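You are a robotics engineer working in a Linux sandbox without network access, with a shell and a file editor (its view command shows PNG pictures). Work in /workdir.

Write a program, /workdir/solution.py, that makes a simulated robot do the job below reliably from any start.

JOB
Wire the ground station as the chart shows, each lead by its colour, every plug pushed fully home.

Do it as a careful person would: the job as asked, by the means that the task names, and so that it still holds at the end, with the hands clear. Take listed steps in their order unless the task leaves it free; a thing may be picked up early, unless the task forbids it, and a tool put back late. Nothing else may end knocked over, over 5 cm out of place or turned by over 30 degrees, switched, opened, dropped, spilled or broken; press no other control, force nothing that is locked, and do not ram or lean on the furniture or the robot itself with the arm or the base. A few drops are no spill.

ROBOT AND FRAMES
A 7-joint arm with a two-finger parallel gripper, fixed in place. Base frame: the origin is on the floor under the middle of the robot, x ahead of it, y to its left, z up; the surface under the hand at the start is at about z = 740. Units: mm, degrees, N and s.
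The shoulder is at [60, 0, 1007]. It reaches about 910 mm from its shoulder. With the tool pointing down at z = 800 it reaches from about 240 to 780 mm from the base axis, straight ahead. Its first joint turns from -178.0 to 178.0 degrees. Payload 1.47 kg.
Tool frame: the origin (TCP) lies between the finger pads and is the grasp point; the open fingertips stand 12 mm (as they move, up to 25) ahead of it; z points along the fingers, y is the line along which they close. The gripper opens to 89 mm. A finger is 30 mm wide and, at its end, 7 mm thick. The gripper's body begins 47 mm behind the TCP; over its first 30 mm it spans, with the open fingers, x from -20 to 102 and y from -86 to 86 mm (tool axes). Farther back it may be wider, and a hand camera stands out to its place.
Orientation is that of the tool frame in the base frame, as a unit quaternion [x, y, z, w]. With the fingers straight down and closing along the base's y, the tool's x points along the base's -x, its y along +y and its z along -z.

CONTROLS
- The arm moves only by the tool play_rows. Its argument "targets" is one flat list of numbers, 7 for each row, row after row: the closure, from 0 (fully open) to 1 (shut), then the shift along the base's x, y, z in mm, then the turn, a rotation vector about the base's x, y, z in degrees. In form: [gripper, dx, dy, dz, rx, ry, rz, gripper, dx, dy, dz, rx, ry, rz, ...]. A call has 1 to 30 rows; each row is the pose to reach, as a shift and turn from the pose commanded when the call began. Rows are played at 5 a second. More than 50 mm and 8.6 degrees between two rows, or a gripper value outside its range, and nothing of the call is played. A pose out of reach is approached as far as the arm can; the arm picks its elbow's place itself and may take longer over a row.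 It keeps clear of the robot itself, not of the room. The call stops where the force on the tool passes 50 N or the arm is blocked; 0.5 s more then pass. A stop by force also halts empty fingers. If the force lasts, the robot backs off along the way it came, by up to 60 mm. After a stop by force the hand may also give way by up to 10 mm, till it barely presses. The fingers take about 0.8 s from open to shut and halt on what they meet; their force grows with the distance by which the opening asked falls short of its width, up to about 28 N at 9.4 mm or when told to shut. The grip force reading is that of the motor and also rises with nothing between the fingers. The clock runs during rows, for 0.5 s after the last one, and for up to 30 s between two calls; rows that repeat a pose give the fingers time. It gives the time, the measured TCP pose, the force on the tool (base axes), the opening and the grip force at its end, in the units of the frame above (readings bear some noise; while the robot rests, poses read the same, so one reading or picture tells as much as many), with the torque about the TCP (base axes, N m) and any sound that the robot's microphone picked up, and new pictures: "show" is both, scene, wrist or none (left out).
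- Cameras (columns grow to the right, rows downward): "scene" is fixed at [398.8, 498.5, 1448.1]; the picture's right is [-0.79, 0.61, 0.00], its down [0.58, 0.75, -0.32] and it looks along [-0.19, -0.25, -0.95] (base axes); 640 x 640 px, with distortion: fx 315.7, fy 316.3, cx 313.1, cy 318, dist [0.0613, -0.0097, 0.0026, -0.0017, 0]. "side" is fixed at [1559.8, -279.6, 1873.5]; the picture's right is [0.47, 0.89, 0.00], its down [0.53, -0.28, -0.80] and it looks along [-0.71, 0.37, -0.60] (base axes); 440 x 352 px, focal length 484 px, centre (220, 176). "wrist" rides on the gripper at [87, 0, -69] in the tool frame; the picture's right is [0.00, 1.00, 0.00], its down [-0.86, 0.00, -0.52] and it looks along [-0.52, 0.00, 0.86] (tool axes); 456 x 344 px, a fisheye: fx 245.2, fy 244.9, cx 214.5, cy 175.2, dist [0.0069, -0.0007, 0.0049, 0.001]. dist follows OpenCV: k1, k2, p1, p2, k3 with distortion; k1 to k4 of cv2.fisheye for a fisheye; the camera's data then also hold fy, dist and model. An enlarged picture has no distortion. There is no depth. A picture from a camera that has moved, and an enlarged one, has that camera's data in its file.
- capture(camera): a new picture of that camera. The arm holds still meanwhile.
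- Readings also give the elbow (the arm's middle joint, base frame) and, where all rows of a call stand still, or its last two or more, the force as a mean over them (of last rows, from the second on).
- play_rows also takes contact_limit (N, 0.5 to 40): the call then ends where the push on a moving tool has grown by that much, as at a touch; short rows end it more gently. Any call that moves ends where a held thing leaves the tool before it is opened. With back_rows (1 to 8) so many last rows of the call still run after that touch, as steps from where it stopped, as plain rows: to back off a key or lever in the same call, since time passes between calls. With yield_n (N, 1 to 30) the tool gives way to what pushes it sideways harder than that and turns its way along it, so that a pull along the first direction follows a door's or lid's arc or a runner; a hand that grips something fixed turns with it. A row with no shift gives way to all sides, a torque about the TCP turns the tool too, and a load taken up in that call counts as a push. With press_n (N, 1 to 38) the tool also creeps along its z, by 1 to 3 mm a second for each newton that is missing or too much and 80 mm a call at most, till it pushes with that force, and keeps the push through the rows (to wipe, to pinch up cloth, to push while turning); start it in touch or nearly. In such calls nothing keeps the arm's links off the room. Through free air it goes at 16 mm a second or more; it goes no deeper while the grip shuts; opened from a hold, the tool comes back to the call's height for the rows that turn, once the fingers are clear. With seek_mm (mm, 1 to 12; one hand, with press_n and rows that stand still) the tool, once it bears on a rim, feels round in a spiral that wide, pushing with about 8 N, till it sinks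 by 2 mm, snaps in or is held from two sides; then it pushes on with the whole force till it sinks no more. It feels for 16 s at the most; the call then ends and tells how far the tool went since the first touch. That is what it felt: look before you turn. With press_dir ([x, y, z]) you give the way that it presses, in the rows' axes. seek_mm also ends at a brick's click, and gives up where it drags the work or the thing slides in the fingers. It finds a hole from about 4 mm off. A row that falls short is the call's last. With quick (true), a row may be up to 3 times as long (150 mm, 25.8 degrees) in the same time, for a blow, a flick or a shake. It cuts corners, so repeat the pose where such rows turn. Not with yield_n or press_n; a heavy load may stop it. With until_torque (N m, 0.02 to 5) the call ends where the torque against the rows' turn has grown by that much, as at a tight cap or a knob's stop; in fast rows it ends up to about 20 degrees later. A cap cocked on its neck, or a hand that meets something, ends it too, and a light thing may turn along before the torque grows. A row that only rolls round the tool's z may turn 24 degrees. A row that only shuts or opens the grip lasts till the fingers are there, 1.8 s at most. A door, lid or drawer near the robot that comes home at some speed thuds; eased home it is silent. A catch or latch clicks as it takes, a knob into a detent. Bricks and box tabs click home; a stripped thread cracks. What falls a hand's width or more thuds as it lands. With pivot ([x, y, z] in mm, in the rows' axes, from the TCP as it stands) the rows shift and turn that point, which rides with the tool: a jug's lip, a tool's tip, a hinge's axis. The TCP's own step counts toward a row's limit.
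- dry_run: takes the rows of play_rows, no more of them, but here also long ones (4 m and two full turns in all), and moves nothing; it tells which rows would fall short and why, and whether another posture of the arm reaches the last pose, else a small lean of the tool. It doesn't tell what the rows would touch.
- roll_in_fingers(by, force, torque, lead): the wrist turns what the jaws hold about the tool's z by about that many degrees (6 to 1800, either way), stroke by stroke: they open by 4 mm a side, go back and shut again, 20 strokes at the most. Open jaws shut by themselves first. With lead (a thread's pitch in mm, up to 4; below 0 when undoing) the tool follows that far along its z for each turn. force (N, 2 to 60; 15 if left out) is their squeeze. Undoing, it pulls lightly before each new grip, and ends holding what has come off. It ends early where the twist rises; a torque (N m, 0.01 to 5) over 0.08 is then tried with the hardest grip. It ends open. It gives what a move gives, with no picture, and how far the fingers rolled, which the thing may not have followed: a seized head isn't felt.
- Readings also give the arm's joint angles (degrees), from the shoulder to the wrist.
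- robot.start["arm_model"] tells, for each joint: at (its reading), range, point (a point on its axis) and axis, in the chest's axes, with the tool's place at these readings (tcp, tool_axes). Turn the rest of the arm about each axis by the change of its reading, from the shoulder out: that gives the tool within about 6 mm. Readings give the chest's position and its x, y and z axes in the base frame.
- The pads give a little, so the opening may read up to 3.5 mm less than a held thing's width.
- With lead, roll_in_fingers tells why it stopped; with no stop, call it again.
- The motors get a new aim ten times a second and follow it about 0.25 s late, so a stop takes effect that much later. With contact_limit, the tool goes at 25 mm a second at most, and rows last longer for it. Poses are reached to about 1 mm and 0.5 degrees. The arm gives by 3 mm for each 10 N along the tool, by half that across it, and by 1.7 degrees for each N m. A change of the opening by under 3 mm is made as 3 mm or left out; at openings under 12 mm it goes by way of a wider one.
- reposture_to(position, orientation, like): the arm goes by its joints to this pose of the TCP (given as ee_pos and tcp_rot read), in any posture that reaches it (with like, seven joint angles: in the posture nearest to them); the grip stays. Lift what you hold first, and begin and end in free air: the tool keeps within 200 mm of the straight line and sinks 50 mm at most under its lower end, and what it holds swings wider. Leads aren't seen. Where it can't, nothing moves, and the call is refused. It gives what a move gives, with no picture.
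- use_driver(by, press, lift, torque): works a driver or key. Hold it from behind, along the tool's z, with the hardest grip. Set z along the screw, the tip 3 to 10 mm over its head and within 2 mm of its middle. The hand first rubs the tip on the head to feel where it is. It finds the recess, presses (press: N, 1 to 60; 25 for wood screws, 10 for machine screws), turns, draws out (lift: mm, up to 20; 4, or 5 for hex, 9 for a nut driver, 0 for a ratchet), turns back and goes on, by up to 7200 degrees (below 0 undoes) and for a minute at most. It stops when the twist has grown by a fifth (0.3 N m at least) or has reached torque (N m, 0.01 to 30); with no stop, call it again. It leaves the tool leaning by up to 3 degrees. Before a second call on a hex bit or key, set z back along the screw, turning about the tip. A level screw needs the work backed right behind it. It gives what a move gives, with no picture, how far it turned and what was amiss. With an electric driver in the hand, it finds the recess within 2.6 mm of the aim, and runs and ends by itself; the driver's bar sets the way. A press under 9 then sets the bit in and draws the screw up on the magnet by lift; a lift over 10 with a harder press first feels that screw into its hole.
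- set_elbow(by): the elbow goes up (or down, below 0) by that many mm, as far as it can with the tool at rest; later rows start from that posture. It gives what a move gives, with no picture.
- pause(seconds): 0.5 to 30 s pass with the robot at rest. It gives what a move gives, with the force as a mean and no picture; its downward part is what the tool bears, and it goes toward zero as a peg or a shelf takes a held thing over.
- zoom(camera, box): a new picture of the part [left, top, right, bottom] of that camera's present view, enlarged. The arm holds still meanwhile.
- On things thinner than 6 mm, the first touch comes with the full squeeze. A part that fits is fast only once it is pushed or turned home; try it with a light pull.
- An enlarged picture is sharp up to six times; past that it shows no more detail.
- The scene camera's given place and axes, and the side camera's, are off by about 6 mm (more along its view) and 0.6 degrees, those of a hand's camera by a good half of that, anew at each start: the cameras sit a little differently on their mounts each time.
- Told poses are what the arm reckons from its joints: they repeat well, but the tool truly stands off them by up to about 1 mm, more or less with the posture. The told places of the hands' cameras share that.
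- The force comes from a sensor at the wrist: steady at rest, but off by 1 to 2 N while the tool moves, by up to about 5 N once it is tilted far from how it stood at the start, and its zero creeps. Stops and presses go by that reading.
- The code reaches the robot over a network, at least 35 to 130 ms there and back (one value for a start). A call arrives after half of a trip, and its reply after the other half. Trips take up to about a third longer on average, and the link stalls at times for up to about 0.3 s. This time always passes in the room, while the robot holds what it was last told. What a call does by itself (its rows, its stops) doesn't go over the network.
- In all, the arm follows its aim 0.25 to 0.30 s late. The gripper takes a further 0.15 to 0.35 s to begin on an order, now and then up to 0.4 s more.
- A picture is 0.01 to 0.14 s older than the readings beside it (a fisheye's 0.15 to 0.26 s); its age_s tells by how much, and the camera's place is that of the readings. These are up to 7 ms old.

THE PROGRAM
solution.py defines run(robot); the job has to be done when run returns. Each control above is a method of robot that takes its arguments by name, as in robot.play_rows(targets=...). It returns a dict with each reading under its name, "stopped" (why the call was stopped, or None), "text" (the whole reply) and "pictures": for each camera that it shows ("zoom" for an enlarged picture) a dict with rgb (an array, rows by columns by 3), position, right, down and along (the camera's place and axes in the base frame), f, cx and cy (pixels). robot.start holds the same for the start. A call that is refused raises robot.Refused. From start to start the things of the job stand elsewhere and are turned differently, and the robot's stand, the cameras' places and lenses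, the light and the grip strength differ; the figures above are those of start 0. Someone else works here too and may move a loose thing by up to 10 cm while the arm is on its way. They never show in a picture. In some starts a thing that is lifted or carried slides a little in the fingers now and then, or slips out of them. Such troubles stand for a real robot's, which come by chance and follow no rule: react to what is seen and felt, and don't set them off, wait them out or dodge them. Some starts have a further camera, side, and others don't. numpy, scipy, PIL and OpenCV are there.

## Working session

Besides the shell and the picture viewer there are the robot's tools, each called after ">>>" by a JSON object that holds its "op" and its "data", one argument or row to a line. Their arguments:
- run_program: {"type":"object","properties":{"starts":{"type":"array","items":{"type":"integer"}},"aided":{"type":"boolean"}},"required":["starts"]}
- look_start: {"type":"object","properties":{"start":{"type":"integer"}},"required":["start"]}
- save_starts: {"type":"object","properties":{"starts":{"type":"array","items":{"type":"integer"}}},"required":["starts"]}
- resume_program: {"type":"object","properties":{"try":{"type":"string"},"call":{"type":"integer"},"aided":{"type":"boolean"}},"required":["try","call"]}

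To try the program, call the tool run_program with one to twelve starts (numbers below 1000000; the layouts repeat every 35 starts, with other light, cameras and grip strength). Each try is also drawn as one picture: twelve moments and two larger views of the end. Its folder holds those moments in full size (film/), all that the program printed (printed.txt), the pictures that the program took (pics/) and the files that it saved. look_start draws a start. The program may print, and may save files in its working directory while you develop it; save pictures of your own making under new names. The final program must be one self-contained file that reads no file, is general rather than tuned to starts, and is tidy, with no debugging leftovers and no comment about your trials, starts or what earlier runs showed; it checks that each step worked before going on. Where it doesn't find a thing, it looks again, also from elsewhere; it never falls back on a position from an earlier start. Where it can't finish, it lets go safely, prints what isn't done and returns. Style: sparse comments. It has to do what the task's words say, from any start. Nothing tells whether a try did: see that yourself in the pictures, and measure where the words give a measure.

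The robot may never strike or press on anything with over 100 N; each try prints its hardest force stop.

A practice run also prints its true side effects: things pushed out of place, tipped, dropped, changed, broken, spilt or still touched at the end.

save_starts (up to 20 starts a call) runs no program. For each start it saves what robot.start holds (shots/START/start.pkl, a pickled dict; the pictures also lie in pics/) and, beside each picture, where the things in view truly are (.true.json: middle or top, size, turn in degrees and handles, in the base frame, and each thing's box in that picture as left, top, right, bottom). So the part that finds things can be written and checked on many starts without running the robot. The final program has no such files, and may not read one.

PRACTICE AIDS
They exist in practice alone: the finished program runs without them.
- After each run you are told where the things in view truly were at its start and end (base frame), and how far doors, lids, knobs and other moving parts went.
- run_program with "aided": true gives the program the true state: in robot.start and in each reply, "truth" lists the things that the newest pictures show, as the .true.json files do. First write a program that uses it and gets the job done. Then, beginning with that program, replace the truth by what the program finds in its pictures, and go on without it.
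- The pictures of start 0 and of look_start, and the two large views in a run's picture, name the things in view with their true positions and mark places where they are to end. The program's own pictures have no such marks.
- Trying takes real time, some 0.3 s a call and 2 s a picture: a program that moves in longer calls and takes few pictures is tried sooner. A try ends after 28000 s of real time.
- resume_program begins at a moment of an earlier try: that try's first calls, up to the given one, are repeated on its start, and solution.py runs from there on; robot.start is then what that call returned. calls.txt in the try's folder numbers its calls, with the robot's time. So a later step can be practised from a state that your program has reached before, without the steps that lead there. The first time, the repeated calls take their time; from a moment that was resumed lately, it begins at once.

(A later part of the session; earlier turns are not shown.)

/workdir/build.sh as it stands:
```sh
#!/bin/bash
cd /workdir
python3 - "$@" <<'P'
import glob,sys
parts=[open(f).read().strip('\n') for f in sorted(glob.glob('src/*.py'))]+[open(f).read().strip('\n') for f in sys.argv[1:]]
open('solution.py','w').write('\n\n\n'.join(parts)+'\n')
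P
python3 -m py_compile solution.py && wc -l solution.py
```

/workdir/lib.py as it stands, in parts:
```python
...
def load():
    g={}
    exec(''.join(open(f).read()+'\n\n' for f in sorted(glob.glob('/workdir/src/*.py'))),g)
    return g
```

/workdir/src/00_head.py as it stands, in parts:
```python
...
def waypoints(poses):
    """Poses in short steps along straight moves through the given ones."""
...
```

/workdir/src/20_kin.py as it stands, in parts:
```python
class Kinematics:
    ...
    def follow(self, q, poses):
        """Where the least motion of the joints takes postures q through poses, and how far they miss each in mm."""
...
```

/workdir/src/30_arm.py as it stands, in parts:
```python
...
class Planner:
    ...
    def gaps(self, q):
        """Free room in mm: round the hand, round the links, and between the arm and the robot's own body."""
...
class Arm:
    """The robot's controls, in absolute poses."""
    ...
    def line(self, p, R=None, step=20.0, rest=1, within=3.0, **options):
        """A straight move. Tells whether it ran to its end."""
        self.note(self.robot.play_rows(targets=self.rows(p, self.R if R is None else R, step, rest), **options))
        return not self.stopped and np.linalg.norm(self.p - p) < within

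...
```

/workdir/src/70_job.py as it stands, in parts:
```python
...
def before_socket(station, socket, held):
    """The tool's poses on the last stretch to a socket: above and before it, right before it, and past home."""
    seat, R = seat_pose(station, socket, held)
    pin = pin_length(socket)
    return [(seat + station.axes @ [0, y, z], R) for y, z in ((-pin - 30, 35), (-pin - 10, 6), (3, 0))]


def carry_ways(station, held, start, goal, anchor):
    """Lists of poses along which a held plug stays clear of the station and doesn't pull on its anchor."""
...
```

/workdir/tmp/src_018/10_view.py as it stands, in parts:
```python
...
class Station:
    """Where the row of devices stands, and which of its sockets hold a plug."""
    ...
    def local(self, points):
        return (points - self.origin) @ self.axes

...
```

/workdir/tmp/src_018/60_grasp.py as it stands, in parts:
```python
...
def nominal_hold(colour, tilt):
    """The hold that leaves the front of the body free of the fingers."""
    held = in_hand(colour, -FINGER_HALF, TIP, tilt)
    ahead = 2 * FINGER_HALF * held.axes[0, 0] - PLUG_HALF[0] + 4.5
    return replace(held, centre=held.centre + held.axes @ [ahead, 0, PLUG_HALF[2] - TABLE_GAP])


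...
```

```bash
cd /workdir && awk '/survey #426/,/survey #600/' runs/019_start15/trace.txt | grep -v "pic\|push\|option" | head -90 | cut -c1-150
```

```text
. survey #426 [1, 2, 4, 5, 6, 7, 8, 9] 2
. === next red 0
   #427 702s rp [-195.1 -103.1  156.6] [143 -15 -42 143  -1  44 -63] dq 4   
. close [-1.7 -0.4  0. ] ((28, 0, 0, 0, 0), 0.2, 'clutter', 0.0, 'bite', 83)
. hover costs [10.1 10.3 10.4] [9. 9. 9.]
   #429 706s rp [-38.4 -95.5 139.5] [ 122   -3  -49  135   19   54 -108] dq 4   
   #430 708s rp [-249.3  -85.4   96.2] [ 108    3   -8  140   47   39 -113] dq 2   
. hover posture won't do
. refine [0.1 0.4 0. ] 0.2
   #433 711s rows [-251.1  -85.5   77. ] [0.3, -0.2, -0.7] 18.7 [ 108    6   -7  140   50   37 -117]  
   #434 713s rows [-250.   -85.7   48.4] [0.2, -0.3, -0.5] 18.7 [ 108   11   -5  140   55   34 -122]  
   #435 716s rows [-249.3  -85.6   29.2] [0.4, -0.2, -0.2] 19.0 [ 106   14   -4  139   59   33 -127] stopped in row 13: touch 
. touch 0.09
   #436 717s rows [-249.3  -85.9   30.1] [0.2, -0.1, -0.7] 18.7 [ 106   14   -4  139   59   33 -126]  
   #437 719s rows [-249.4  -85.9   30. ] [0.2, -0.18, -0.68] 13.3 [ 106   14   -4  139   59   33 -126]  
. opening 13.3
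   #438 722s rows [-249.4  -85.9   75.4] [0.4, -0.3, -1.0] 13.3 [ 106    6   -5  140   51   37 -118]  
. hold [ 0.8 -0.8 -0.6] [-0.4  0.1  0.   0.1] raw [0.5 1.1 1.1 1.1]
. no way to carry
. no way to carry
. no way to carry
. no way to carry
. no way to carry
. no way to carry
   #441 724s rows [-249.3  -86.1   89.8] [0.2, -0.2, -0.9] 12.9 [ 106    4   -5  140   48   38 -115]  
   #442 725s rows [-249.4  -95.2   91.1] [0.1, -0.3, -0.8] 12.9 [ 106    3   -4  142   48   38 -114]  
   #443 727s rows [-249.1  -96.1   60.4] [0.3, -0.1, -0.8] 12.9 [ 105    7   -3  142   54   35 -121]  
. lay down at [-264.7  -95.     6.5]
   #444 729s rows [-249.3  -96.    31.9] [0.2, -0.2, -0.7] 12.9 [ 104   12   -2  141   60   32 -127]  
   #445 731s rows [-249.4  -96.    31.9] [0.28, -0.26, -0.64] 22.1 [ 104   12   -2  141   60   32 -127]  
   #446 732s rows [-248.5  -96.1   56.1] [0.3, -0.2, -0.9] 22.1 [ 104    8   -2  142   55   35 -122]  
   #447 741s rows [-248.8  -96.4  250.3] [0.2, -0.2, -0.9] 22.1 [104 -15  -5 133  31  59 -94]  
   #448 744s rp [-150.6 -186.4  270.4] [111 -48  -8 152 -11  61  19] dq 3   
   #452 747s rp [ 290.5 -186.5  270.8] [ 56  -3 -22 116  13  60 -63] dq 2   
. survey #455 [1, 2, 4, 5, 6, 7, 8, 9] 2
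. === next red 0
   #456 752s rp [-199.2  -94.3  150.4] [129  -8 -31 140  15  46 -92] dq 5   
. close [-1.3  0.5  0. ] ((47, 0, 0, 0, 0), 0.7, 'clutter', 0.0, 'bite', 84)
. hover costs [9.5 9.7 9.7] [9. 9. 9.]
   #458 754s rp [-246.3  -96.3   94. ] [  81    7   10  141   66   52 -137] dq 2   
. hover posture won't do
. refine [0.3 0.  0. ] 0.0
   #461 756s rows [-245.8  -96.2   77.4] [0.3, -0.1, -0.5] 18.7 [  81   10   11  141   67   50 -140]  
   #462 758s rows [-247.   -95.7   46.7] [0.3, -0.1, -0.7] 18.7 [  81   15   11  140   70   48 -145]  
   #463 761s rows [-246.9  -95.1   27.9] [0.6, -0.1, 0.0] 18.7 [  81   19   12  139   72   46 -148] stopped in row 12: touch 
. touch -0.12
   #464 762s rows [-246.9  -95.1   29.2] [0.4, 0.0, -0.4] 18.7 [  81   18   12  139   72   46 -147]  
   #465 764s rows [-246.9  -95.1   29.1] [0.32, -0.01, -0.45] 12.9 [  81   18   12  139   72   46 -148]  
. opening 12.9
   #466 767s rows [-247.   -95.1   73.8] [0.3, -0.1, -0.7] 12.9 [  80   10   12  141   68   50 -140]  
. hold [ 0.3 -0.1  0.1] [-0.1  0.1  0.  -0. ] raw [0.2 0.4 0.4 0.4]
. no way to carry
. no way to carry
   #469 769s rows [-247.   -95.2   88.9] [0.1, -0.1, -0.8] 12.9 [  80    8   12  141   66   51 -138]  
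   #470 770s rows [-249.1 -103.8   88.3] [0.5, -0.1, -0.5] 12.9 [  83   -1   17  152   97   35 -139]  
   #471 773s rows [-249.8 -103.6   59.5] [0.5, -0.2, -0.5] 12.9 [  83    5   17  151  103   34 -147]  
. lay down at [-265.3  -95.     6.5]
   #472 775s rows [-250.  -103.5   31.4] [0.4, -0.2, -0.7] 12.9 [  82   11   17  149  108   34 -155]  
   #473 777s rows [-250.1 -103.5   31.4] [0.55, -0.33, -0.56] 22.1 [  82   11   17  149  108   34 -155]  
   #474 778s rows [-250.  -103.6   55.2] [0.5, -0.2, -0.6] 22.1 [  82    6   18  150  104   34 -148]  
   #475 787s rows [-250.2 -103.9  249.9] [0.6, -0.2, -0.6] 22.1 [  81  -28   15  151   67   49 -100]  
   #476 790s rp [ -79.1 -128.2  228. ] [ 87 -34 -13 155  31  44 -41] dq 2   
   #477 792s rp [-150.7 -185.5  271. ] [111 -47  -8 152 -11  61  19] dq 3   
   #481 795s rp [ 289.5 -186.1  270.2] [ 56  -3 -22 116  13  60 -62] dq 1   
. survey #484 [1, 2, 4, 5, 6, 7, 8, 9] 2
. === next red 3
   #485 801s rp [ 131.3 -128.1  156.4] [ 60  -7   0 139 -11  41  53] dq 1   
. close [ 1.9 -0.3  0. ] ((10, 0, 0, 0, 0), 0.0, 'clutter', 0.0, 'bite', 181)
. hover costs [0.  0.1 0.1] [0. 0. 0.]
   #487 802s rp [ 196.  -110.6   93.6] [ 56  10  -2 131 -13  33  56] dq 3   
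. refine [-0.4 -0.   0. ] 0.3
   #490 804s rows [ 194.  -110.1   75.3] [0.5, -0.8, -0.5] 18.7 [ 57  12  -3 132 -14  30  58]  
   #491 806s rows [ 195.3 -110.3   47.1] [0.5, -0.9, -0.6] 18.7 [ 56  16  -3 133 -14  25  58]  
   #492 809s rows [ 195.1 -109.6   27.3] [0.6, -1.2, -0.3] 18.7 [ 57  19  -4 132 -16  23  60] stopped in row 13: touch 
. touch 0.08
   #493 810s rows [ 195.3 -109.8   28.1] [0.7, -0.9, -0.6] 18.7 [ 57  19  -4 132 -16  23  60]  
   #494 813s rows [ 195.3 -109.9   28.1] [0.47, -0.91, -0.56] 12.9 [ 57  19  -3 132 -15  22  60]  
. opening 12.9
   #495 815s rows [ 194.7 -109.9   73. ] [0.4, -1.1, -0.9] 12.9 [ 56  12  -2 132 -13  29  57]  
. hold [ 0.  -0.4 -0.4] [-0.1  0.1  0.1 -0. ] raw [0.1 0.4 0.3 0.1]
   #498 818s rows [ 195.3 -109.4  112.1] [0.6, -1.1, -1.1] 12.9 [ 56   7  -1 131 -12  35  56]  
   #499 820s rows [ 167.3 -103.3  112.6] [0.8, -1.1, -0.9] 12.9 [ 56   5   1 134 -11  33  46]  
   #500 824s rows [ 83.5 -83.6 111.5] [0.8, -0.8, -0.7] 13.3 [ 59   0   8 141  -4  28  15]  
   #501 828s rows [  0.1 -63.5 112.3] [0.9, -0.8, -0.7] 13.3 [ 64  -1  13 143   6  29 -18]  
   #502 829s rows [ -0.1 -63.8  97.3] [0.6, -0.6, -0.8] 13.3 [ 64   1  13 144   5  26 -18]  
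. hold [-0.1 -0.5 -0.5] [-0.3  0.1  0.1 -0. ] raw [-0.1  0.4  0.3  0.1]
   #504 831s rows [  0.8 -43.7  68. ] [0.8, -0.8, -0.7] 13.3 [ 64   8  12 140   2  21 -15]  
   #505 833s rows [ -0.5 -37.1  62. ] [0.75, -0.99, -0.54] 13.3 [ 65  10  12 139   0  20 -14]  
   #506 835s rows [  0.2 -32.   61.6] [0.8, 0.0, -3.0] 13.3 [ 65  11  12 138   0  21 -14] stopped in row 6: touch 
   #507 836s rows [  0.2 -32.2  61.5] [0.96, -4.6, -1.45] 12.9 [ 65  11  12 138   0  21 -14]  
```

```bash
cd /workdir && sed -n 436,441p runs/019_start15/calls.txt; cat > exp1.py <<'P'
def run(robot):
    global trace
    trace = lambda *a: None
    np.set_printoptions(precision=1, suppress=True, linewidth=200)
    import pickle
    start = dict(robot.start)
    print(start.keys())
    r = robot.capture(camera="wrist")
    start["pictures"] = r["pictures"]
    if "arm_model" not in start:
        start["arm_model"] = ARM_MODEL
    class R: pass
    fake = R(); fake.start = start; fake.Refused = robot.Refused; fake.play_rows = robot.play_rows; fake.dry_run = robot.dry_run
    arm = Arm(fake); arm.closure = 1.0
    st = arm.planner.station = Station(159.4, 489.9, 90.05); st.filled = {1, 2, 4, 5, 6, 7, 8, 9}
    held = nominal_hold("red", 28)
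    last = before_socket(st, 0, held)
    way = next(carry_ways(st, held, (arm.p, arm.R), last[0], None)) + last[1:2]
    rows = [x for p, R in way + last[2:] for x in arm.rows(p, R, np.inf, 0)[-7:]]
    print(robot.dry_run(targets=rows)["text"][:600])
    trail, m = arm.planner.kin.follow(arm.q[None], waypoints([(arm.p, arm.R)] + way))
    print("model", trail[-1], np.array(arm.planner.gaps(trail))[2].ravel(), m.max())
    for goal in way:
        for pose in waypoints([(arm.p, arm.R), goal])[:0:-3][::-1]:
            arm.line(*pose, rest=0, contact_limit=5)
            print(st.local(arm.p), arm.q, np.array(arm.planner.gaps(arm.q)), arm.force, arm.stopped)
P
python3 - <<'P'
import pickle
s=pickle.load(open('/workdir/shots/15/start.pkl','rb'))
import numpy as np
m={k:np.array(v).tolist() for k,v in s['arm_model'].items()}
open('/workdir/exp1.py','a').write('\nARM_MODEL=%r\n'%m)
P
./build.sh exp1.py
```

```text
436 716.7 s play_rows
437 719.4 s play_rows
438 722.0 s play_rows
439 722.1 s zoom
440 723.2 s dry_run
441 724.4 s play_rows
1803 solution.py
```

>>> {"op": "resume_program", "data": {
  "try": "019_start15",
  "call": 438,
  "aided": true
}}

```text
start 15: the program ran to its end; ended at 734 s after 10 calls; force stops 0; side effects: gs red lead a is still touched; picture: runs/021_start15/film.png
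truly, at the start (base frame, mm): red lead middle [132.0, 394.0, 743.0]; red plug middle [-110.0, 405.0, 746.0], turned 91.0 degrees; red plug middle [373.0, 389.0, 746.0], turned -82.0 degrees; yellow lead middle [383.0, 404.0, 744.0]; yellow plug middle [166.0, 316.0, 747.0], turned 131.0 degrees; yellow plug middle [624.0, 411.0, 746.0], turned -92.0 degrees; blue lead middle [205.0, 359.0, 743.0]; blue plug middle [-37.0, 353.0, 749.0], turned 93.0 degrees; blue plug middle [448.0, 357.0, 749.0], turned -90.0 degrees; orange lead middle [313.0, 394.0, 743.0]; orange plug middle [75.0, 439.0, 746.0], turned 88.0 degrees; orange plug middle [550.0, 344.0, 746.0], turned -102.0 degrees; purple lead middle [94.0, 405.0, 744.0]; purple plug middle [-141.0, 342.0, 746.0], turned 100.0 degrees; purple plug middle [332.0, 450.0, 746.0], turned -89.0 degrees
truly, at the end (base frame, mm): red lead middle [135.0, 360.0, 752.0]; red plug middle [-21.0, 456.0, 786.0], turned 1.0 degrees; red plug middle [368.0, 381.0, 746.0], turned -81.0 degrees; yellow lead middle [179.0, 375.0, 757.0]; yellow plug middle [30.0, 477.0, 780.0], turned 0.0 degrees; yellow plug middle [284.0, 477.0, 780.0], turned 0.0 degrees; blue lead middle [218.0, 357.0, 758.0]; blue plug middle [112.0, 475.0, 780.0], turned 0.0 degrees; blue plug middle [332.0, 475.0, 780.0], turned 0.0 degrees; orange lead middle [329.0, 369.0, 762.0]; orange plug middle [208.0, 475.0, 780.0], turned 1.0 degrees; orange plug middle [461.0, 474.0, 780.0], turned -2.0 degrees; purple lead middle [385.0, 380.0, 759.0]; purple plug middle [380.0, 477.0, 780.0], turned -1.0 degrees; purple plug middle [512.0, 477.0, 780.0], turned -1.0 degrees
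dict_keys(['stopped', 'text', 'clock', 'ee_pos', 'tcp_rot', 'wrist_force', 'wrist_torque', 'opening', 'grasp_force', 'joint angles', 'elbow', "joints allow a turn about the tool's z of", 'chest position', 'chest axes', 'truth', 'pictures', 'arm_model'])
every row is in reach
model [[-26.6  -9.7 127.1 154.9 -12.1  -8.5  25.1]] [  6.1   9.8  10.   10.4   6.2   2.   -2.2  -6.5 -10.8 -15.  -19.1 -22.4 -24.  -24.5 -20.8 -12.8 -14.6 -12.6 -10.4  -7.9  -9.1  -8. ] 2.5885166546293656
[-249.2  -85.8  113.5] [ 105.3    0.6   -4.7  140.1   44.5   40.9 -110.9] [ 54.4 149.7  10.8] [ 0.3 -0.2 -1. ] None
[-244.1  -84.2  113.4] [ 105.2   -0.7   -4.3  142.1   46.3   37.6 -106.8] [ 54.3 156.1   7.2] [ 0.1 -0.1 -0.9] None
[-228.1  -80.9  112.7] [105.5  -4.5  -1.8 148.4  53.   24.9 -93. ] [ 53.9 179.9  -7.2] [ 0.4 -0.3 -0.7] None
[-211.6  -77.1  114.1] [104.9  -6.2   2.1 152.4  53.4  13.4 -73.1] [ 54.8 197.8 -17.9] [ 0.7 -0.4 -0.7] None
[-195.8  -72.6  113.5] [ 98.4  -6.1  11.  156.4  40.7   2.  -40.6] [ 52.9 209.3 -24. ] [ 1.  -0.7 -0.9] None
[-180.2  -69.6  113.5] [ 54.6  -9.9  50.  158.9   3.4   0.1  12.4] [ 51.8 212.6 -15.6] [ 0.5 -0.6 -0.5] None
[-180.1  -69.8   98.5] [ 41.1  -7.3  61.9 158.9  -2.6  -2.5  16.9] [ 39.6 202.8 -10.9] [ 0.4 -0.8 -0.6] None
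[-180.4  -49.    69.5] [-25.9 -10.  126.7 155.1 -10.8  -8.9  24.1] [ 10.2 170.9  -9.8] [ 0.6 -0.5 -0.5] None
```

```bash
cd /workdir && cat build.sh && wc -l src/*.py && cat src/00_head.py src/10_view.py src/20_kin.py
```

```text
#!/bin/bash
cd /workdir
python3 - "$@" <<'P'
import glob,sys
parts=[open(f).read().strip('\n') for f in sorted(glob.glob('src/*.py'))]+[open(f).read().strip('\n') for f in sys.argv[1:]]
open('solution.py','w').write('\n\n\n'.join(parts)+'\n')
P
python3 -m py_compile solution.py && wc -l solution.py
  120 src/00_head.py
  145 src/10_view.py
   67 src/20_kin.py
  264 src/30_arm.py
  171 src/40_station.py
  117 src/50_plugs.py
  183 src/60_grasp.py
  108 src/62_tug.py
   83 src/65_order.py
  505 src/70_job.py
 1763 total
"""Wire the ground station as its chart shows.

The station's frame has x to the right along the fronts of the devices, y into them and z up
from the table; its origin lies under the power box's middle socket.
"""
import itertools
from contextlib import suppress
from dataclasses import dataclass, replace
from functools import cache, cached_property
from typing import NamedTuple

import cv2
import numpy as np
from scipy import ndimage, sparse, stats
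from scipy.optimize import least_squares, linear_sum_assignment
from scipy.spatial import ConvexHull, distance
from scipy.spatial.transform import Rotation as Rot

TABLE = 740.0
UP = np.array([0.0, 0.0, 1.0])

HUES = {"red": 0.0, "orange": 21.0, "yellow": 47.0, "blue": 214.0, "purple": 277.0}

# Sockets in the order in which the chart draws them: device, label, place along the front.
SOCKETS = [
    ("receiver", "DC IN", -180.0), ("receiver", "AV OUT", -130.0),
    ("power box", "5 V", -48.0), ("power box", "12 V", 0.0), ("power box", "9 V", 48.0),
    ("recorder", "AV IN", 124.0), ("recorder", "DC IN", 172.0), ("recorder", "AV OUT", 220.0),
    ("monitor", "DC IN", 302.0), ("monitor", "AV IN", 352.0),
]
SOCKET_HEIGHT = 40.0
DEVICES = {
    "receiver": [(-211, 0, 0), (-99, 72, 72)],
    "power box": [(-73, 0, 0), (73, 86, 82)],
    "recorder": [(99, 0, 0), (245, 76, 72)],
    "monitor": [(271, 0, 0), (433, 46, 182)],
}
ANTENNAS = [(-220, 38, 70), (-152, 82, 155)]
CHART_AND_WALL = [[(-255, 118, 0), (255, 400, 200)], [(-255, 155, 200), (255, 400, 400)],
                  [(-2000, 290, 0), (2000, 400, 2000)]]
FIELD = (-480, -300), (660, 110)
TABLE_EDGE = -244.0
CHART_FOOT, CHART_LEAN = np.array([0.0, 124.0, 88.0]), 20.0

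PLUG_HALF = np.array([15.0, 6.5, 6.5])
PLUG_DIAGONAL, PLUG_ROUNDING = 18.4, 2.75
SLEEVE = 10.0
LEAD_LENGTH = 440.0
TAUT = 0.75 * LEAD_LENGTH

FULL_OPENING = 88.8
READY_OPENING = 20.0


class Trouble(Exception):
    """A step didn't work."""


def unit(v):
    v = np.asarray(v, float)
    return v / np.linalg.norm(v)


def wrap(degrees):
    return (degrees + 180.0) % 360.0 - 180.0


def turn(axis, degrees):
    return Rot.from_rotvec(unit(axis) * degrees, degrees=True).as_matrix()


def level(heading):
    return np.array([np.cos(np.radians(heading)), np.sin(np.radians(heading)), 0.0])


def heading_of(v):
    return np.degrees(np.arctan2(v[..., 1], v[..., 0]))


def tool_axes(heading, tilt=0.0, roll=0.0):
    """Fingers down with the camera toward the heading, then leaning back by tilt and to the right by roll."""
    return Rot.from_euler("ZXY", [heading, 180 + roll, tilt], degrees=True).as_matrix()


def waypoints(poses):
    """Poses in short steps along straight moves through the given ones."""
    steps = [poses[0]]
    for (p, P), (q, Q) in zip(poses, poses[1:]):
        spin = Rot.from_matrix(Q @ P.T).as_rotvec()
        count = int(max(np.linalg.norm(q - p) / 15, np.linalg.norm(spin) / 0.12)) + 1
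        steps += [(p + t * (q - p), Rot.from_rotvec(t * spin).as_matrix() @ P) for t in np.arange(1, count + 1) / count]
    return steps


def rot_y(a):
    c, s, o = np.cos(a), np.sin(a), np.zeros_like(a)
    return np.stack([c, o, s, o, o + 1, o, -s, o, c], -1).reshape(np.shape(a) + (3, 3))


def rot_z(a):
    c, s, o = np.cos(a), np.sin(a), np.zeros_like(a)
    return np.stack([c, -s, o, s, c, o, o, o, o + 1], -1).reshape(np.shape(a) + (3, 3))


def corners(low, high):
    return np.array(list(itertools.product(*zip(low, high))), float)


def is_av(socket):
    return SOCKETS[socket][1].startswith("AV")


def pin_length(socket):
    return 14.0 if is_av(socket) else 10.0


def socket_name(socket):
    return " ".join(SOCKETS[socket][:2])


class View:
    """A picture with its camera. fix corrects the camera's mount: a shift and a turn in its own axes."""

    def __init__(self, picture, fix=np.zeros(6)):
        self.picture, self.rgb = picture, picture["rgb"]
        u, _, v = np.linalg.svd(np.array([picture[k] for k in ("right", "down", "along")], float))
        self.place = np.array(picture["position"], float) + fix[:3] @ u @ v
        self.axes = Rot.from_rotvec(fix[3:], degrees=True).as_matrix() @ u @ v
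        self.focal = np.array([picture["f"], picture.get("fy", picture["f"])])
        self.centre = np.array([picture["cx"], picture["cy"]])
        self.model, self.dist = picture.get("model"), picture.get("dist")

    def project(self, points):
        return self.pixels((np.asarray(points, float) - self.place) @ self.axes.T)

    def pixels(self, seen):
        k = self.dist
        if self.model == "fisheye":
            r = np.maximum(np.hypot(seen[..., 0], seen[..., 1]), 1e-9)
            a = np.arctan2(r, seen[..., 2])
            xy = seen[..., :2] * (a * np.polyval([*k[3::-1], 1], a * a) / r)[..., None]
        else:
            xy = np.clip(seen[..., :2] / np.maximum(seen[..., 2:], 1e-3), -1.8, 1.8)
            if self.model:
                x, y = xy[..., 0], xy[..., 1]
                r2 = x * x + y * y
                gain = np.polyval([k[4], k[1], k[0], 1], r2)
                xy = np.stack([x * gain + 2 * k[2] * x * y + k[3] * (r2 + 2 * x * x),
                               y * gain + k[2] * (r2 + 2 * y * y) + 2 * k[3] * x * y], -1)
        return xy * self.focal + self.centre

    def sample(self, image, points):
        """The image's values at a 2-D array of points; zero where they are out of the picture."""
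        uv = self.project(points).astype(np.float32)
        return cv2.remap(image, uv[..., 0], uv[..., 1], cv2.INTER_LINEAR)

    def scale(self, point):
        """Millimetres to a pixel at a point."""
        return 1 / np.linalg.norm(self.project(point + self.axes[0]) - self.project(point))

    @cached_property
    def colours(self):
        """For each lead's colour, how surely each pixel has it."""
        image = balanced(self.rgb)
        hue, saturation, value = cv2.split(cv2.cvtColor(image, cv2.COLOR_RGB2HSV))
        strength = ramp(saturation * value / (value + 0.05), 0.22, 0.46)
        off = np.array([np.abs(wrap(hue - h)) for h in HUES.values()])
        return {name: strength * (off.argmin(0) == k) * (off[k] < 32) for k, name in enumerate(HUES)}

    @cached_property
    def coloured(self):
        return sum(self.colours.values())

    def others(self, colour):
        return self.coloured - self.colours[colour]


class Overview(View):
    """The leads on the table as seen from above, pieced together from the sharpest views."""

    def __init__(self, station, views):
        self.station = station
        grid = station.base(sheet([0, 0, 3], [1, 0, 0], [0, 1, 0], *map(np.arange, *FIELD)))
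        sharpest, images = np.zeros(grid.shape[:2]), np.zeros((*grid.shape[:2], len(HUES)), np.float32)
        for view in views:
            *colours, inside = view.sample(np.dstack([*view.colours.values(), np.ones_like(view.coloured)]), grid).transpose(2, 0, 1)
            sharpness = (inside > 0.99) * view.focal[0] / np.linalg.norm(grid - view.place, axis=-1)
            images[sharpness > sharpest] = np.dstack(colours)[sharpness > sharpest]
            sharpest = np.maximum(sharpest, sharpness)
        self.colours = dict(zip(HUES, images.transpose(2, 0, 1).copy()))

    def project(self, points):
        return self.station.local(points)[..., :2] - FIELD[0]


def sheet(origin, across, down, columns, rows):
    """Points of a flat grid, rows by columns."""
    return (np.asarray(origin, float) + np.multiply.outer(np.asarray(rows, float), down)[:, None]
            + np.multiply.outer(np.asarray(columns, float), across)[None])


def white_of(rgb):
    """The colour of the picture's bright, plain surfaces."""
    px = rgb[::3, ::3].reshape(-1, 3).astype(np.float32) + 1
    top = px.max(1)
    plain = (px.min(1) > 0.55 * top) & (top < 253)
    if plain.sum() < 50:
        return np.full(3, top.max(), np.float32)
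    px = px[plain]
    return np.median(px[px.sum(1) >= np.median(px.sum(1))], 0)


def balanced(rgb, white=None):
    return cv2.GaussianBlur(rgb.astype(np.float32), (0, 0), 0.6) / (white_of(rgb) if white is None else white)


def ramp(x, low, high):
    return np.clip((x - low) / (high - low), 0, 1)


class Station:
    """Where the row of devices stands, and which of its sockets hold a plug."""

    def __init__(self, x, y, facing):
        self.origin, self.facing = np.array([x, y, TABLE]), facing
        self.axes = np.column_stack([level(facing - 90), level(facing), UP])
        self.inward = self.axes[:, 1]
        self.filled = set()

    def local(self, points):
        return (points - self.origin) @ self.axes

    def base(self, points):
        return np.asarray(points, float) @ self.axes.T + self.origin

    def socket(self, index):
        return self.base([SOCKETS[index][2], 0.0, SOCKET_HEIGHT])

    def plug_box(self, index):
        x = SOCKETS[index][2]
        return [(x - 7, -42, SOCKET_HEIGHT - 7), (x + 7, 0, SOCKET_HEIGHT + 7)]

    def boxes(self):
        return np.array([*DEVICES.values(), ANTENNAS, *CHART_AND_WALL, *map(self.plug_box, self.filled)], float)

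    def distance(self, points):
        """From each point to the nearest part of the station; below zero inside it."""
        p, best = self.local(points).astype(np.float32), np.inf
        for low, high in self.boxes().astype(np.float32):
            out = np.maximum(low - p, p - high)
            best = np.minimum(best, np.linalg.norm(np.maximum(out, 0), axis=-1) + np.minimum(out.max(-1), 0))
        return best

    def hides(self, eye, points, margin=4.0):
        """Whether the station stands between the eye and each point."""
        start = self.local(eye)
        way = self.local(points) - start + 1e-6
        hidden = np.zeros(way.shape[:-1], bool)
        for low, high in self.boxes():
            a, b = (low - margin - start) / way, (high + margin - start) / way
            enter, leave = np.minimum(a, b).max(-1), np.maximum(a, b).min(-1)
            hidden |= (enter < leave) & (enter < 1) & (leave > 0)
        return hidden


class Kinematics:
    """The arm as a chain of z, y, z, y, z, y, z joints, measured from its model."""

    def __init__(self, start):
        model = start["arm_model"]
        R, shift, points = np.eye(3), np.zeros(3), []
        for point, axis, at in zip(np.array(model["point"]), model["axis"], model["at"]):
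            points.append(R @ point + shift)
            back = Rot.from_rotvec(-unit(axis) * at, degrees=True).as_matrix()
            shift, R = shift + R @ (point - back @ point), R @ back
        flat = np.array([1.0, 0.0, 1.0])
        self.shoulder = points[1] + start["chest position"]
        self.upper = (points[3] - points[1]) * flat
        self.fore = (points[5] - points[3]) * flat
        self.hand = (R @ model["tcp"] + shift - points[5]) * flat
        self.mount = np.round(R @ np.transpose(model["tool_axes"]))
        self.limits = np.array(model["range"], float)

    def forward(self, q):
        """Elbow, wrist, TCP and tool axes for joint angles of shape (..., 7)."""
        a = np.moveaxis(np.radians(q), -1, 0)
        R3 = rot_z(a[0]) @ rot_y(a[1]) @ rot_z(a[2])
        R4 = R3 @ rot_y(a[3])
        R6 = R4 @ rot_z(a[4]) @ rot_y(a[5])
        elbow = self.shoulder + R3 @ self.upper
        wrist = elbow + R4 @ self.fore
        return elbow, wrist, wrist + R6 @ self.hand, R6 @ rot_z(a[6]) @ self.mount

    def postures(self, p, R):
        """Joint angles that reach a pose, sampled along the last joint."""
        q7 = np.radians(np.arange(*self.limits[6], 1.5))
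        R6 = R @ self.mount.T @ rot_z(-q7)
        reach = p - R6 @ self.hand - self.shoulder
        a, b = np.linalg.norm(self.upper), np.linalg.norm(self.fore)
        bend = ((reach ** 2).sum(1) - a * a - b * b) / (2 * a * b)
        q4 = np.arccos(np.clip(bend, -1, 1)) + np.arctan2(*self.upper[::2]) - np.arctan2(*self.fore[::2])
        v = rot_y(-q4) @ self.upper + self.fore
        w = np.einsum("nji,nj->ni", R6, reach)
        sine = -w[:, 1] / v[:, 0]
        ok = (np.abs(bend) < 1) & (np.abs(sine) < 1)
        q4, q7, R6, v, w, first = q4[ok], q7[ok], R6[ok], v[ok], w[ok], np.arcsin(sine[ok])
        found = []
        for q5 in (first, np.pi - first):
            q6 = np.arctan2(v[:, 0] * np.cos(q5), v[:, 2]) - np.arctan2(w[:, 0], w[:, 2])
            R3 = R6 @ rot_y(-q6) @ rot_z(-q5) @ rot_y(-q4)
            for s in (1, -1):
                found.append(np.column_stack([
                    np.arctan2(s * R3[:, 1, 2], s * R3[:, 0, 2]), s * np.arccos(np.clip(R3[:, 2, 2], -1, 1)),
                    np.arctan2(s * R3[:, 2, 1], -s * R3[:, 2, 0]), q4, q5, q6, q7]))
        q = np.degrees(np.vstack(found))
        q[:, 4:6] = (q[:, 4:6] + 180) % 360 - 180
        return q[((q > self.limits[:, 0]) & (q < self.limits[:, 1])).all(1)]

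    def follow(self, q, poses):
        """Where the least motion of the joints takes postures q through poses, and how far they miss each in mm."""
        trail, misses = [], []
        for p, R in poses:
            for _ in range(3):
                _, _, tcp, axes = self.forward(q[:, None] + 0.1 * np.eye(8, 7, -1))
                spin = Rot.from_matrix((R @ np.swapaxes(axes, -1, -2)).reshape(-1, 3, 3)).as_rotvec(degrees=True)
                miss = np.concatenate([p - tcp, 3 * spin.reshape(tcp.shape)], -1)
                slopes = 10 * (miss[:, :1] - miss[:, 1:])
                step = slopes @ np.linalg.solve(np.swapaxes(slopes, 1, 2) @ slopes + 0.05 * np.eye(6), miss[:, 0, :, None])
                q = np.clip(q + np.clip(step[..., 0], -12, 12), *self.limits.T)
            trail.append(q)
            misses.append(np.linalg.norm(miss[:, 0], axis=-1))
        return np.array(trail), np.array(misses)
```

```bash
cd /workdir && cat src/30_arm.py
```

```text
def finger_tip(opening):
    """How far the fingertips stand ahead of the TCP."""
    return np.sqrt(55.0 ** 2 - (opening / 2 - 9.0) ** 2) - 30.0


def hand_points(opening):
    """Points on the outside of the hand and its camera, in the tool frame."""
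    gap, tip = opening / 2, finger_tip(opening)
    side = [(x, gap + y, tip - z) for x in (-15, 0, 15) for y, z in ((0, 0), (7, 0), (7, 12), (7, 25), (7, 40))]
    side += [(x, gap + y, tip - z) for x in (-8, 8)
             for y, z in ((14, 10), (14, 25), (18, 45), (29, 54), (40, 62), (51, 70), (47, 84))]
    side += [(x * a, y * b, z) for x, y, z in ((22, 52, -47), (27, 53, -72), (31, 52, -98), (34, 50, -124), (37, 47, -150))
             for a, b in ((-1, 0), (1, 0), (-1, 0.5), (1, 0.5), (-0.8, 1), (0.8, 1), (0, 1))]
    side += [(38 * np.cos(a), 38 * np.sin(a), -180) for a in np.linspace(0, np.pi, 5)] + [(0, 53, -165)]
    side += [(x, 14, z) for x, z in ((-56, -84), (-56, -102), (-56, -121), (97, -67), (109, -88), (87, -101), (74, -80))]
    side = np.array(side, float)
    return np.vstack([side, side * [1, -1, 1]])


def segment_distance(points, a, b):
    t = np.clip((points - a) @ (b - a) / ((b - a) @ (b - a)), 0, 1)
    return np.linalg.norm(points - a - t[..., None] * (b - a), axis=-1)


LEAST_BEND = 42.0
STUCK = 30.0


class Planner:
    """Chooses postures, and ways between them, that keep off the station, the table and the robot itself."""

    MAST = np.array([[-80.0, 190.0, 700.0], [-95.0, 180.0, 1900.0]])

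    def __init__(self, start):
        self.kin, self.station, self.dice = Kinematics(start), None, np.random.default_rng(0)
        self.hand = hand_points(READY_OPENING)
        self.column = np.array([self.kin.shoulder * [1, 1, 0], self.kin.shoulder])

    def gaps(self, q):
        """Free room in mm: round the hand, round the links, and between the arm and the robot's own body."""
        elbow, wrist, tcp, R = self.kin.forward(q)
        hand = tcp[..., None, :] + self.hand[::2] @ np.swapaxes(R, -1, -2)
        neck = tcp - 235 * R[..., 2]
        links = np.stack([neck, wrist, 0.7 * wrist + 0.3 * elbow, 0.35 * wrist + 0.65 * elbow, elbow], -2)
        hand_gap, link_gap = hand[..., 2].min(-1) - TABLE - 30, links[..., 2].min(-1) - TABLE - 65
        if self.station:
            hand_gap = np.minimum(hand_gap, self.station.distance(hand).min(-1))
            link_gap = np.minimum(link_gap, self.station.distance(links).min(-1) - 62)
        upper = (elbow + self.kin.shoulder)[..., None, :] / 2
        own = np.minimum.reduce([
            segment_distance(hand, *self.column).min(-1) - 70,
            segment_distance(links[..., :2, :], *self.column).min(-1) - 125,
            segment_distance(hand, *self.MAST).min(-1) - 55,
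            segment_distance(np.concatenate([links, upper], -2), *self.MAST).min(-1) - 105])
        return hand_gap, link_gap, own

    def strain(self, q):
        """How awkward postures are, by their joints alone."""
        spare = np.minimum(q - self.kin.limits[:, 0], self.kin.limits[:, 1] - q)
        spare[..., 3] = np.minimum(1.7 * (self.kin.limits[3, 1] - q[..., 3]), q[..., 3] - 30)
        low_elbow = np.maximum(self.kin.shoulder[2] + 250 - self.kin.forward(q)[0][..., 2], 0)
        low_elbow *= ramp(q[..., 3], 60, 130) + 0.3
        return (6 * (ramp(spare, 25, 0) ** 2).sum(-1) + (low_elbow / 90) ** 2
                + 99 * (q[..., 3] < LEAST_BEND + 3)
                + (q[..., 2] / 80) ** 4 + (q[..., 2] / 120) ** 2 + (q[..., 4] / 170) ** 2)

    def postures(self, p, R, count=24):
        """Good postures for a pose with their costs, the best first."""
        q = self.kin.postures(p, R)
        cost = self.strain(q)
        keep = spread(q, cost, 2 * count)
        q, cost = q[keep], cost[keep]
        _, links, own = self.gaps(q)
        cost = cost + 4 * ramp(own, 35, 0) ** 2 + 3 * ramp(links, 30, 0) ** 2 + 99 * ((own < 0) | (links < 0))
        order = np.argsort(cost)[:count]
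        order = order[cost[order] < 12]
        return q[order], cost[order]

    def line_cost(self, q, poses):
        """Cost of straight moves of the tool through poses from postures q; high where the arm would stretch or jam."""
        trail, misses = self.kin.follow(q, waypoints(poses))
        _, links, own = self.gaps(trail)
        stuck = (misses > 6) | (trail[..., 3] < LEAST_BEND) | (links < -10) | (own < -10)
        return np.minimum(self.strain(trail[-1]), 20) + STUCK * stuck.any(0)

    def way_cost(self, a, b):
        """Cost of straight moves of the joints from postures a to postures b; infinite where they won't do."""
        a, b = np.broadcast_arrays(a, b)
        steps = int(np.clip(np.abs(b - a).max(initial=0) / 9, 7, 22))
        t = np.linspace(0, 1, steps)[:, None]
        q = a[:, None] + t * (b - a)[:, None]
        tcp = self.kin.forward(q)[2]
        stray = np.linalg.norm(tcp - tcp[:, :1] - t * (tcp[:, -1:] - tcp[:, :1]), axis=-1).max(1)
        sink = np.minimum(tcp[:, 0, 2], tcp[:, -1, 2]) - tcp[..., 2].min(1)
        ok = (stray < 172) & (sink < 40)
        for gap, margin in zip(self.gaps(q[ok]), (25, 15, 10)):
            need = np.minimum(margin, gap[:, :1] - 2 + 150 * t[:, 0]), gap[:, -1:] - 2 + 150 * (1 - t[:, 0])
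            stray[ok] += np.where((gap >= np.minimum(*need)).all(1), 0, np.inf)
        return np.where(ok, stray / 100 + np.linalg.norm((b - a) * [1, 1, 1, 1, 0.7, 0.7, 0.5], axis=1) / 120, np.inf)

    def route(self, q, goals, costs):
        """Postures that lead from q to one of the goals, straight or by way of others; none if there is no way."""
        direct = costs + self.way_cost(q[None], goals)
        for stops in () if direct.min() < costs.min() + 5 else (1, 1, 2, 2, 3, 3, 4):
            pick = self.dice.integers(min(len(goals), 12), size=700)
            t = np.linspace(0, 1, stops + 2)[:, None]
            detour = self.dice.normal(size=(len(pick), 1, 7)) + 0.4 * self.dice.normal(size=(len(pick), stops + 2, 7))
            detour *= self.dice.uniform(2, 35, (len(pick), 1, 1)) * np.sin(np.pi * t)
            paths = np.clip(q + t * (goals[pick] - q)[:, None] + detour, *self.kin.limits.T)
            total = costs[pick] + self.stop_cost(paths[:, 1:-1]).max(1)
            for k in range(stops + 1):
                alive = np.argsort(total)[:min(np.isfinite(total).sum(), 250)]
                paths, total = paths[alive], total[alive] + self.way_cost(paths[alive, k], paths[alive, k + 1])
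            if np.isfinite(total).any() and total.min() < direct.min():
                return list(paths[total.argmin(), 1:])
        return [goals[direct.argmin()]] if np.isfinite(direct.min()) else []

    def stop_cost(self, q):
        """Cost of postures on the way: they should have room, and keep the hand over the front of the table."""
        room, tcp = np.min(self.gaps(q), 0), self.kin.forward(q)[2]
        astray = ramp(np.abs(self.station.local(tcp)[..., 1] + 180), 150, 400) if self.station else 0
        return np.where(room > 25, 3 * ramp(room, 80, 25) + 5 * astray + self.strain(q) / 3, np.inf)


def spread(q, cost, count):
    """The cheapest postures that differ from one another."""
    free, chosen = cost < 12, []
    while free.any() and len(chosen) < count:
        chosen.append(np.flatnonzero(free)[cost[free].argmin()])
        free &= np.abs(q - q[chosen[-1]]).max(1) > 12
    return np.array(chosen, int)


class Arm:
    """The robot's controls, in absolute poses."""

    def __init__(self, robot):
        self.robot, self.planner = robot, Planner(robot.start)
        self.closure, self.fix, self.snaps = 0.0, np.zeros(6), 0
        self.note(robot.start)
        self.lens = View(robot.start["pictures"]["wrist"])
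        self.eye = (self.lens.place - self.p) @ self.R
        self.eye_axes = self.lens.axes @ self.R

    def note(self, reply):
        self.p = np.array(reply["ee_pos"], float)
        self.R = Rot.from_quat(reply["tcp_rot"]).as_matrix()
        self.q = np.array(reply["joint angles"], float)
        self.opening, self.stopped = reply["opening"], reply["stopped"]
        self.force = np.array(reply.get("mean force", reply["wrist_force"]), float)
        self.snaps += "snap" in str(reply.get("heard"))

    def rows(self, p, R, step, rest):
        shift, spin = np.asarray(p, float) - self.p, Rot.from_matrix(R @ self.R.T).as_rotvec(degrees=True)
        n = int(np.clip(np.ceil(max(np.linalg.norm(shift) / step, np.linalg.norm(spin) / 7)), 1, 30 - rest))
        return [float(x) for k in range(1, n + rest + 1)
                for x in (self.closure, *(shift * min(k, n) / n), *(spin * min(k, n) / n))]

    def line(self, p, R=None, step=20.0, rest=1, within=3.0, **options):
        """A straight move. Tells whether it ran to its end."""
        self.note(self.robot.play_rows(targets=self.rows(p, self.R if R is None else R, step, rest), **options))
        return not self.stopped and np.linalg.norm(self.p - p) < within

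    def nudge(self, shift):
        """A short step, after which the force is read at rest."""
        self.line(self.p + shift, rest=3)

    def relax(self, zero):
        """Take the load off the tool, so that it stands where it is told to."""
        for _ in range(4):
            if np.linalg.norm(self.force - zero) > 3:
                self.nudge(0.35 * (self.force - zero))

    def settle(self, p, R=None, **options):
        """A straight move, made good if it ends beside its goal."""
        return self.line(p, R, within=1.0, **options) or not self.stopped and self.line(p, R, **options)

    def reaches(self, *poses):
        """Whether straight moves would get through these poses."""
        rows = [x for p, R in poses for x in self.rows(p, R, np.inf, 0)[-7:]]
        return (self.planner.line_cost(self.q[None], [(self.p, self.R), *poses])[0] < STUCK
                and "fall short" not in self.robot.dry_run(targets=rows)["text"])

    def grip(self, opening, rest=2):
        self.closure = float(1 - opening / FULL_OPENING)
        self.line(self.p, rest=rest)

    def travel(self, p, R, goals=None):
        """Go through free air to a pose, in a posture of the planner's choice. A way that is left is planned anew."""
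        goals, costs = self.planner.postures(p, R) if goals is None else goals
        refusals = 0
        for _ in range(6):
            route = self.planner.route(self.q, goals, costs) if len(goals) and refusals < 3 else []
            if not route:
                break
            *stops, goal = route
            try:
                if all(self.reposture(*self.planner.kin.forward(q)[2:], q) for q in stops):
                    self.reposture(p, R, goal)
                    return self.note(self.robot.pause(seconds=0.5))
            except self.robot.Refused:
                refusals += 1
                others = np.abs(goals - goal).max(1) > 20
                goals, costs = goals[others], costs[others]
        raise Trouble("no way to the pose")

    def reposture(self, p, R, like):
        """Tells whether the arm took the posture that was asked for."""
        self.note(self.robot.reposture_to(position=[float(x) for x in p], like=like.tolist(),
                                          orientation=Rot.from_matrix(R).as_quat().tolist()))
        if self.stopped or np.linalg.norm(self.p - p) > 8:
            raise Trouble(self.stopped or "the arm fell short of its pose")
        return np.abs(self.q - like).max() < 12

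    def pixels(self, points, p, R):
        """Where the hand's camera would see points with the tool at a pose."""
        return self.lens.pixels(((points - p) @ R - self.eye) @ self.eye_axes.T)

    def viewpoints(self, points, eye, heading):
        """Tool poses with the hand's camera at eye, turned so that it sees the points clear of the fingers; the best first."""
        options, ranked = [], []
        width, station = self.lens.rgb.shape[1], self.planner.station
        for angles in itertools.product(range(0, 360, 15), range(-60, 61, 5), range(-30, 31, 15)):
            R = tool_axes(*angles)
            p = eye - R @ self.eye
            u, v = self.pixels(points, p, R).T
            if u.min() > 12 and u.max() < width - 30 and v.min() > 10 and v.max() < 190:
                off = 0 if heading is None else wrap(angles[0] - heading)
                options.append(((off / 25) ** 2 + (angles[1] / 45) ** 2 + (angles[2] / 25) ** 2, p, R))
        for cost, p, R in sorted(options, key=lambda o: o[0]):
            if len(ranked) == 60:
                break
            hand = p + self.planner.hand @ R.T
            if hand[:, 2].min() > TABLE + 55 and (not station or station.distance(hand).min() > 30):
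                goals, costs = self.planner.postures(p, R, 12)
                if len(goals):
                    ranked.append((cost + (costs + np.linalg.norm(goals - self.q, axis=1) / 130).min(), p, R))
        return [pose for _, *pose in sorted(ranked, key=lambda o: o[0])]

    def aim(self, points, eye, heading=None):
        """Bring the hand's camera to eye, or else nearer to where the arm is at ease, looking at the points."""
        at_ease = 430 * level(heading_of(eye)) + (TABLE + 480) * UP
        for share in (0, 0.15, 0.35):
            for pose in self.viewpoints(points, eye + share * (at_ease - eye), heading)[:6:2]:
                try:
                    return self.travel(*pose)
                except Trouble:
                    continue
        raise Trouble("no place to look from")

    def in_tool_frame(self, view):
        return View(dict(view.picture, position=self.eye, **dict(zip(("right", "down", "along"), self.eye_axes))), self.fix)

    def look(self, points=None):
        """A picture from the hand's camera, enlarged round the points if there are any."""
        if points is None:
            return View(self.robot.capture(camera="wrist")["pictures"]["wrist"], self.fix)
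        uv, size = self.pixels(points, self.p, self.R), np.array(self.lens.rgb.shape[1::-1])
        half = np.maximum((uv.max(0) - uv.min(0)) / 2, 38)
        middle = np.clip((uv.max(0) + uv.min(0)) / 2, 38, size - 38)
        box = [*np.maximum(middle - half, 0), *np.minimum(middle + half, size)]
        return View(self.robot.zoom(camera="wrist", box=[int(x) for x in box])["pictures"]["zoom"], self.fix)
```

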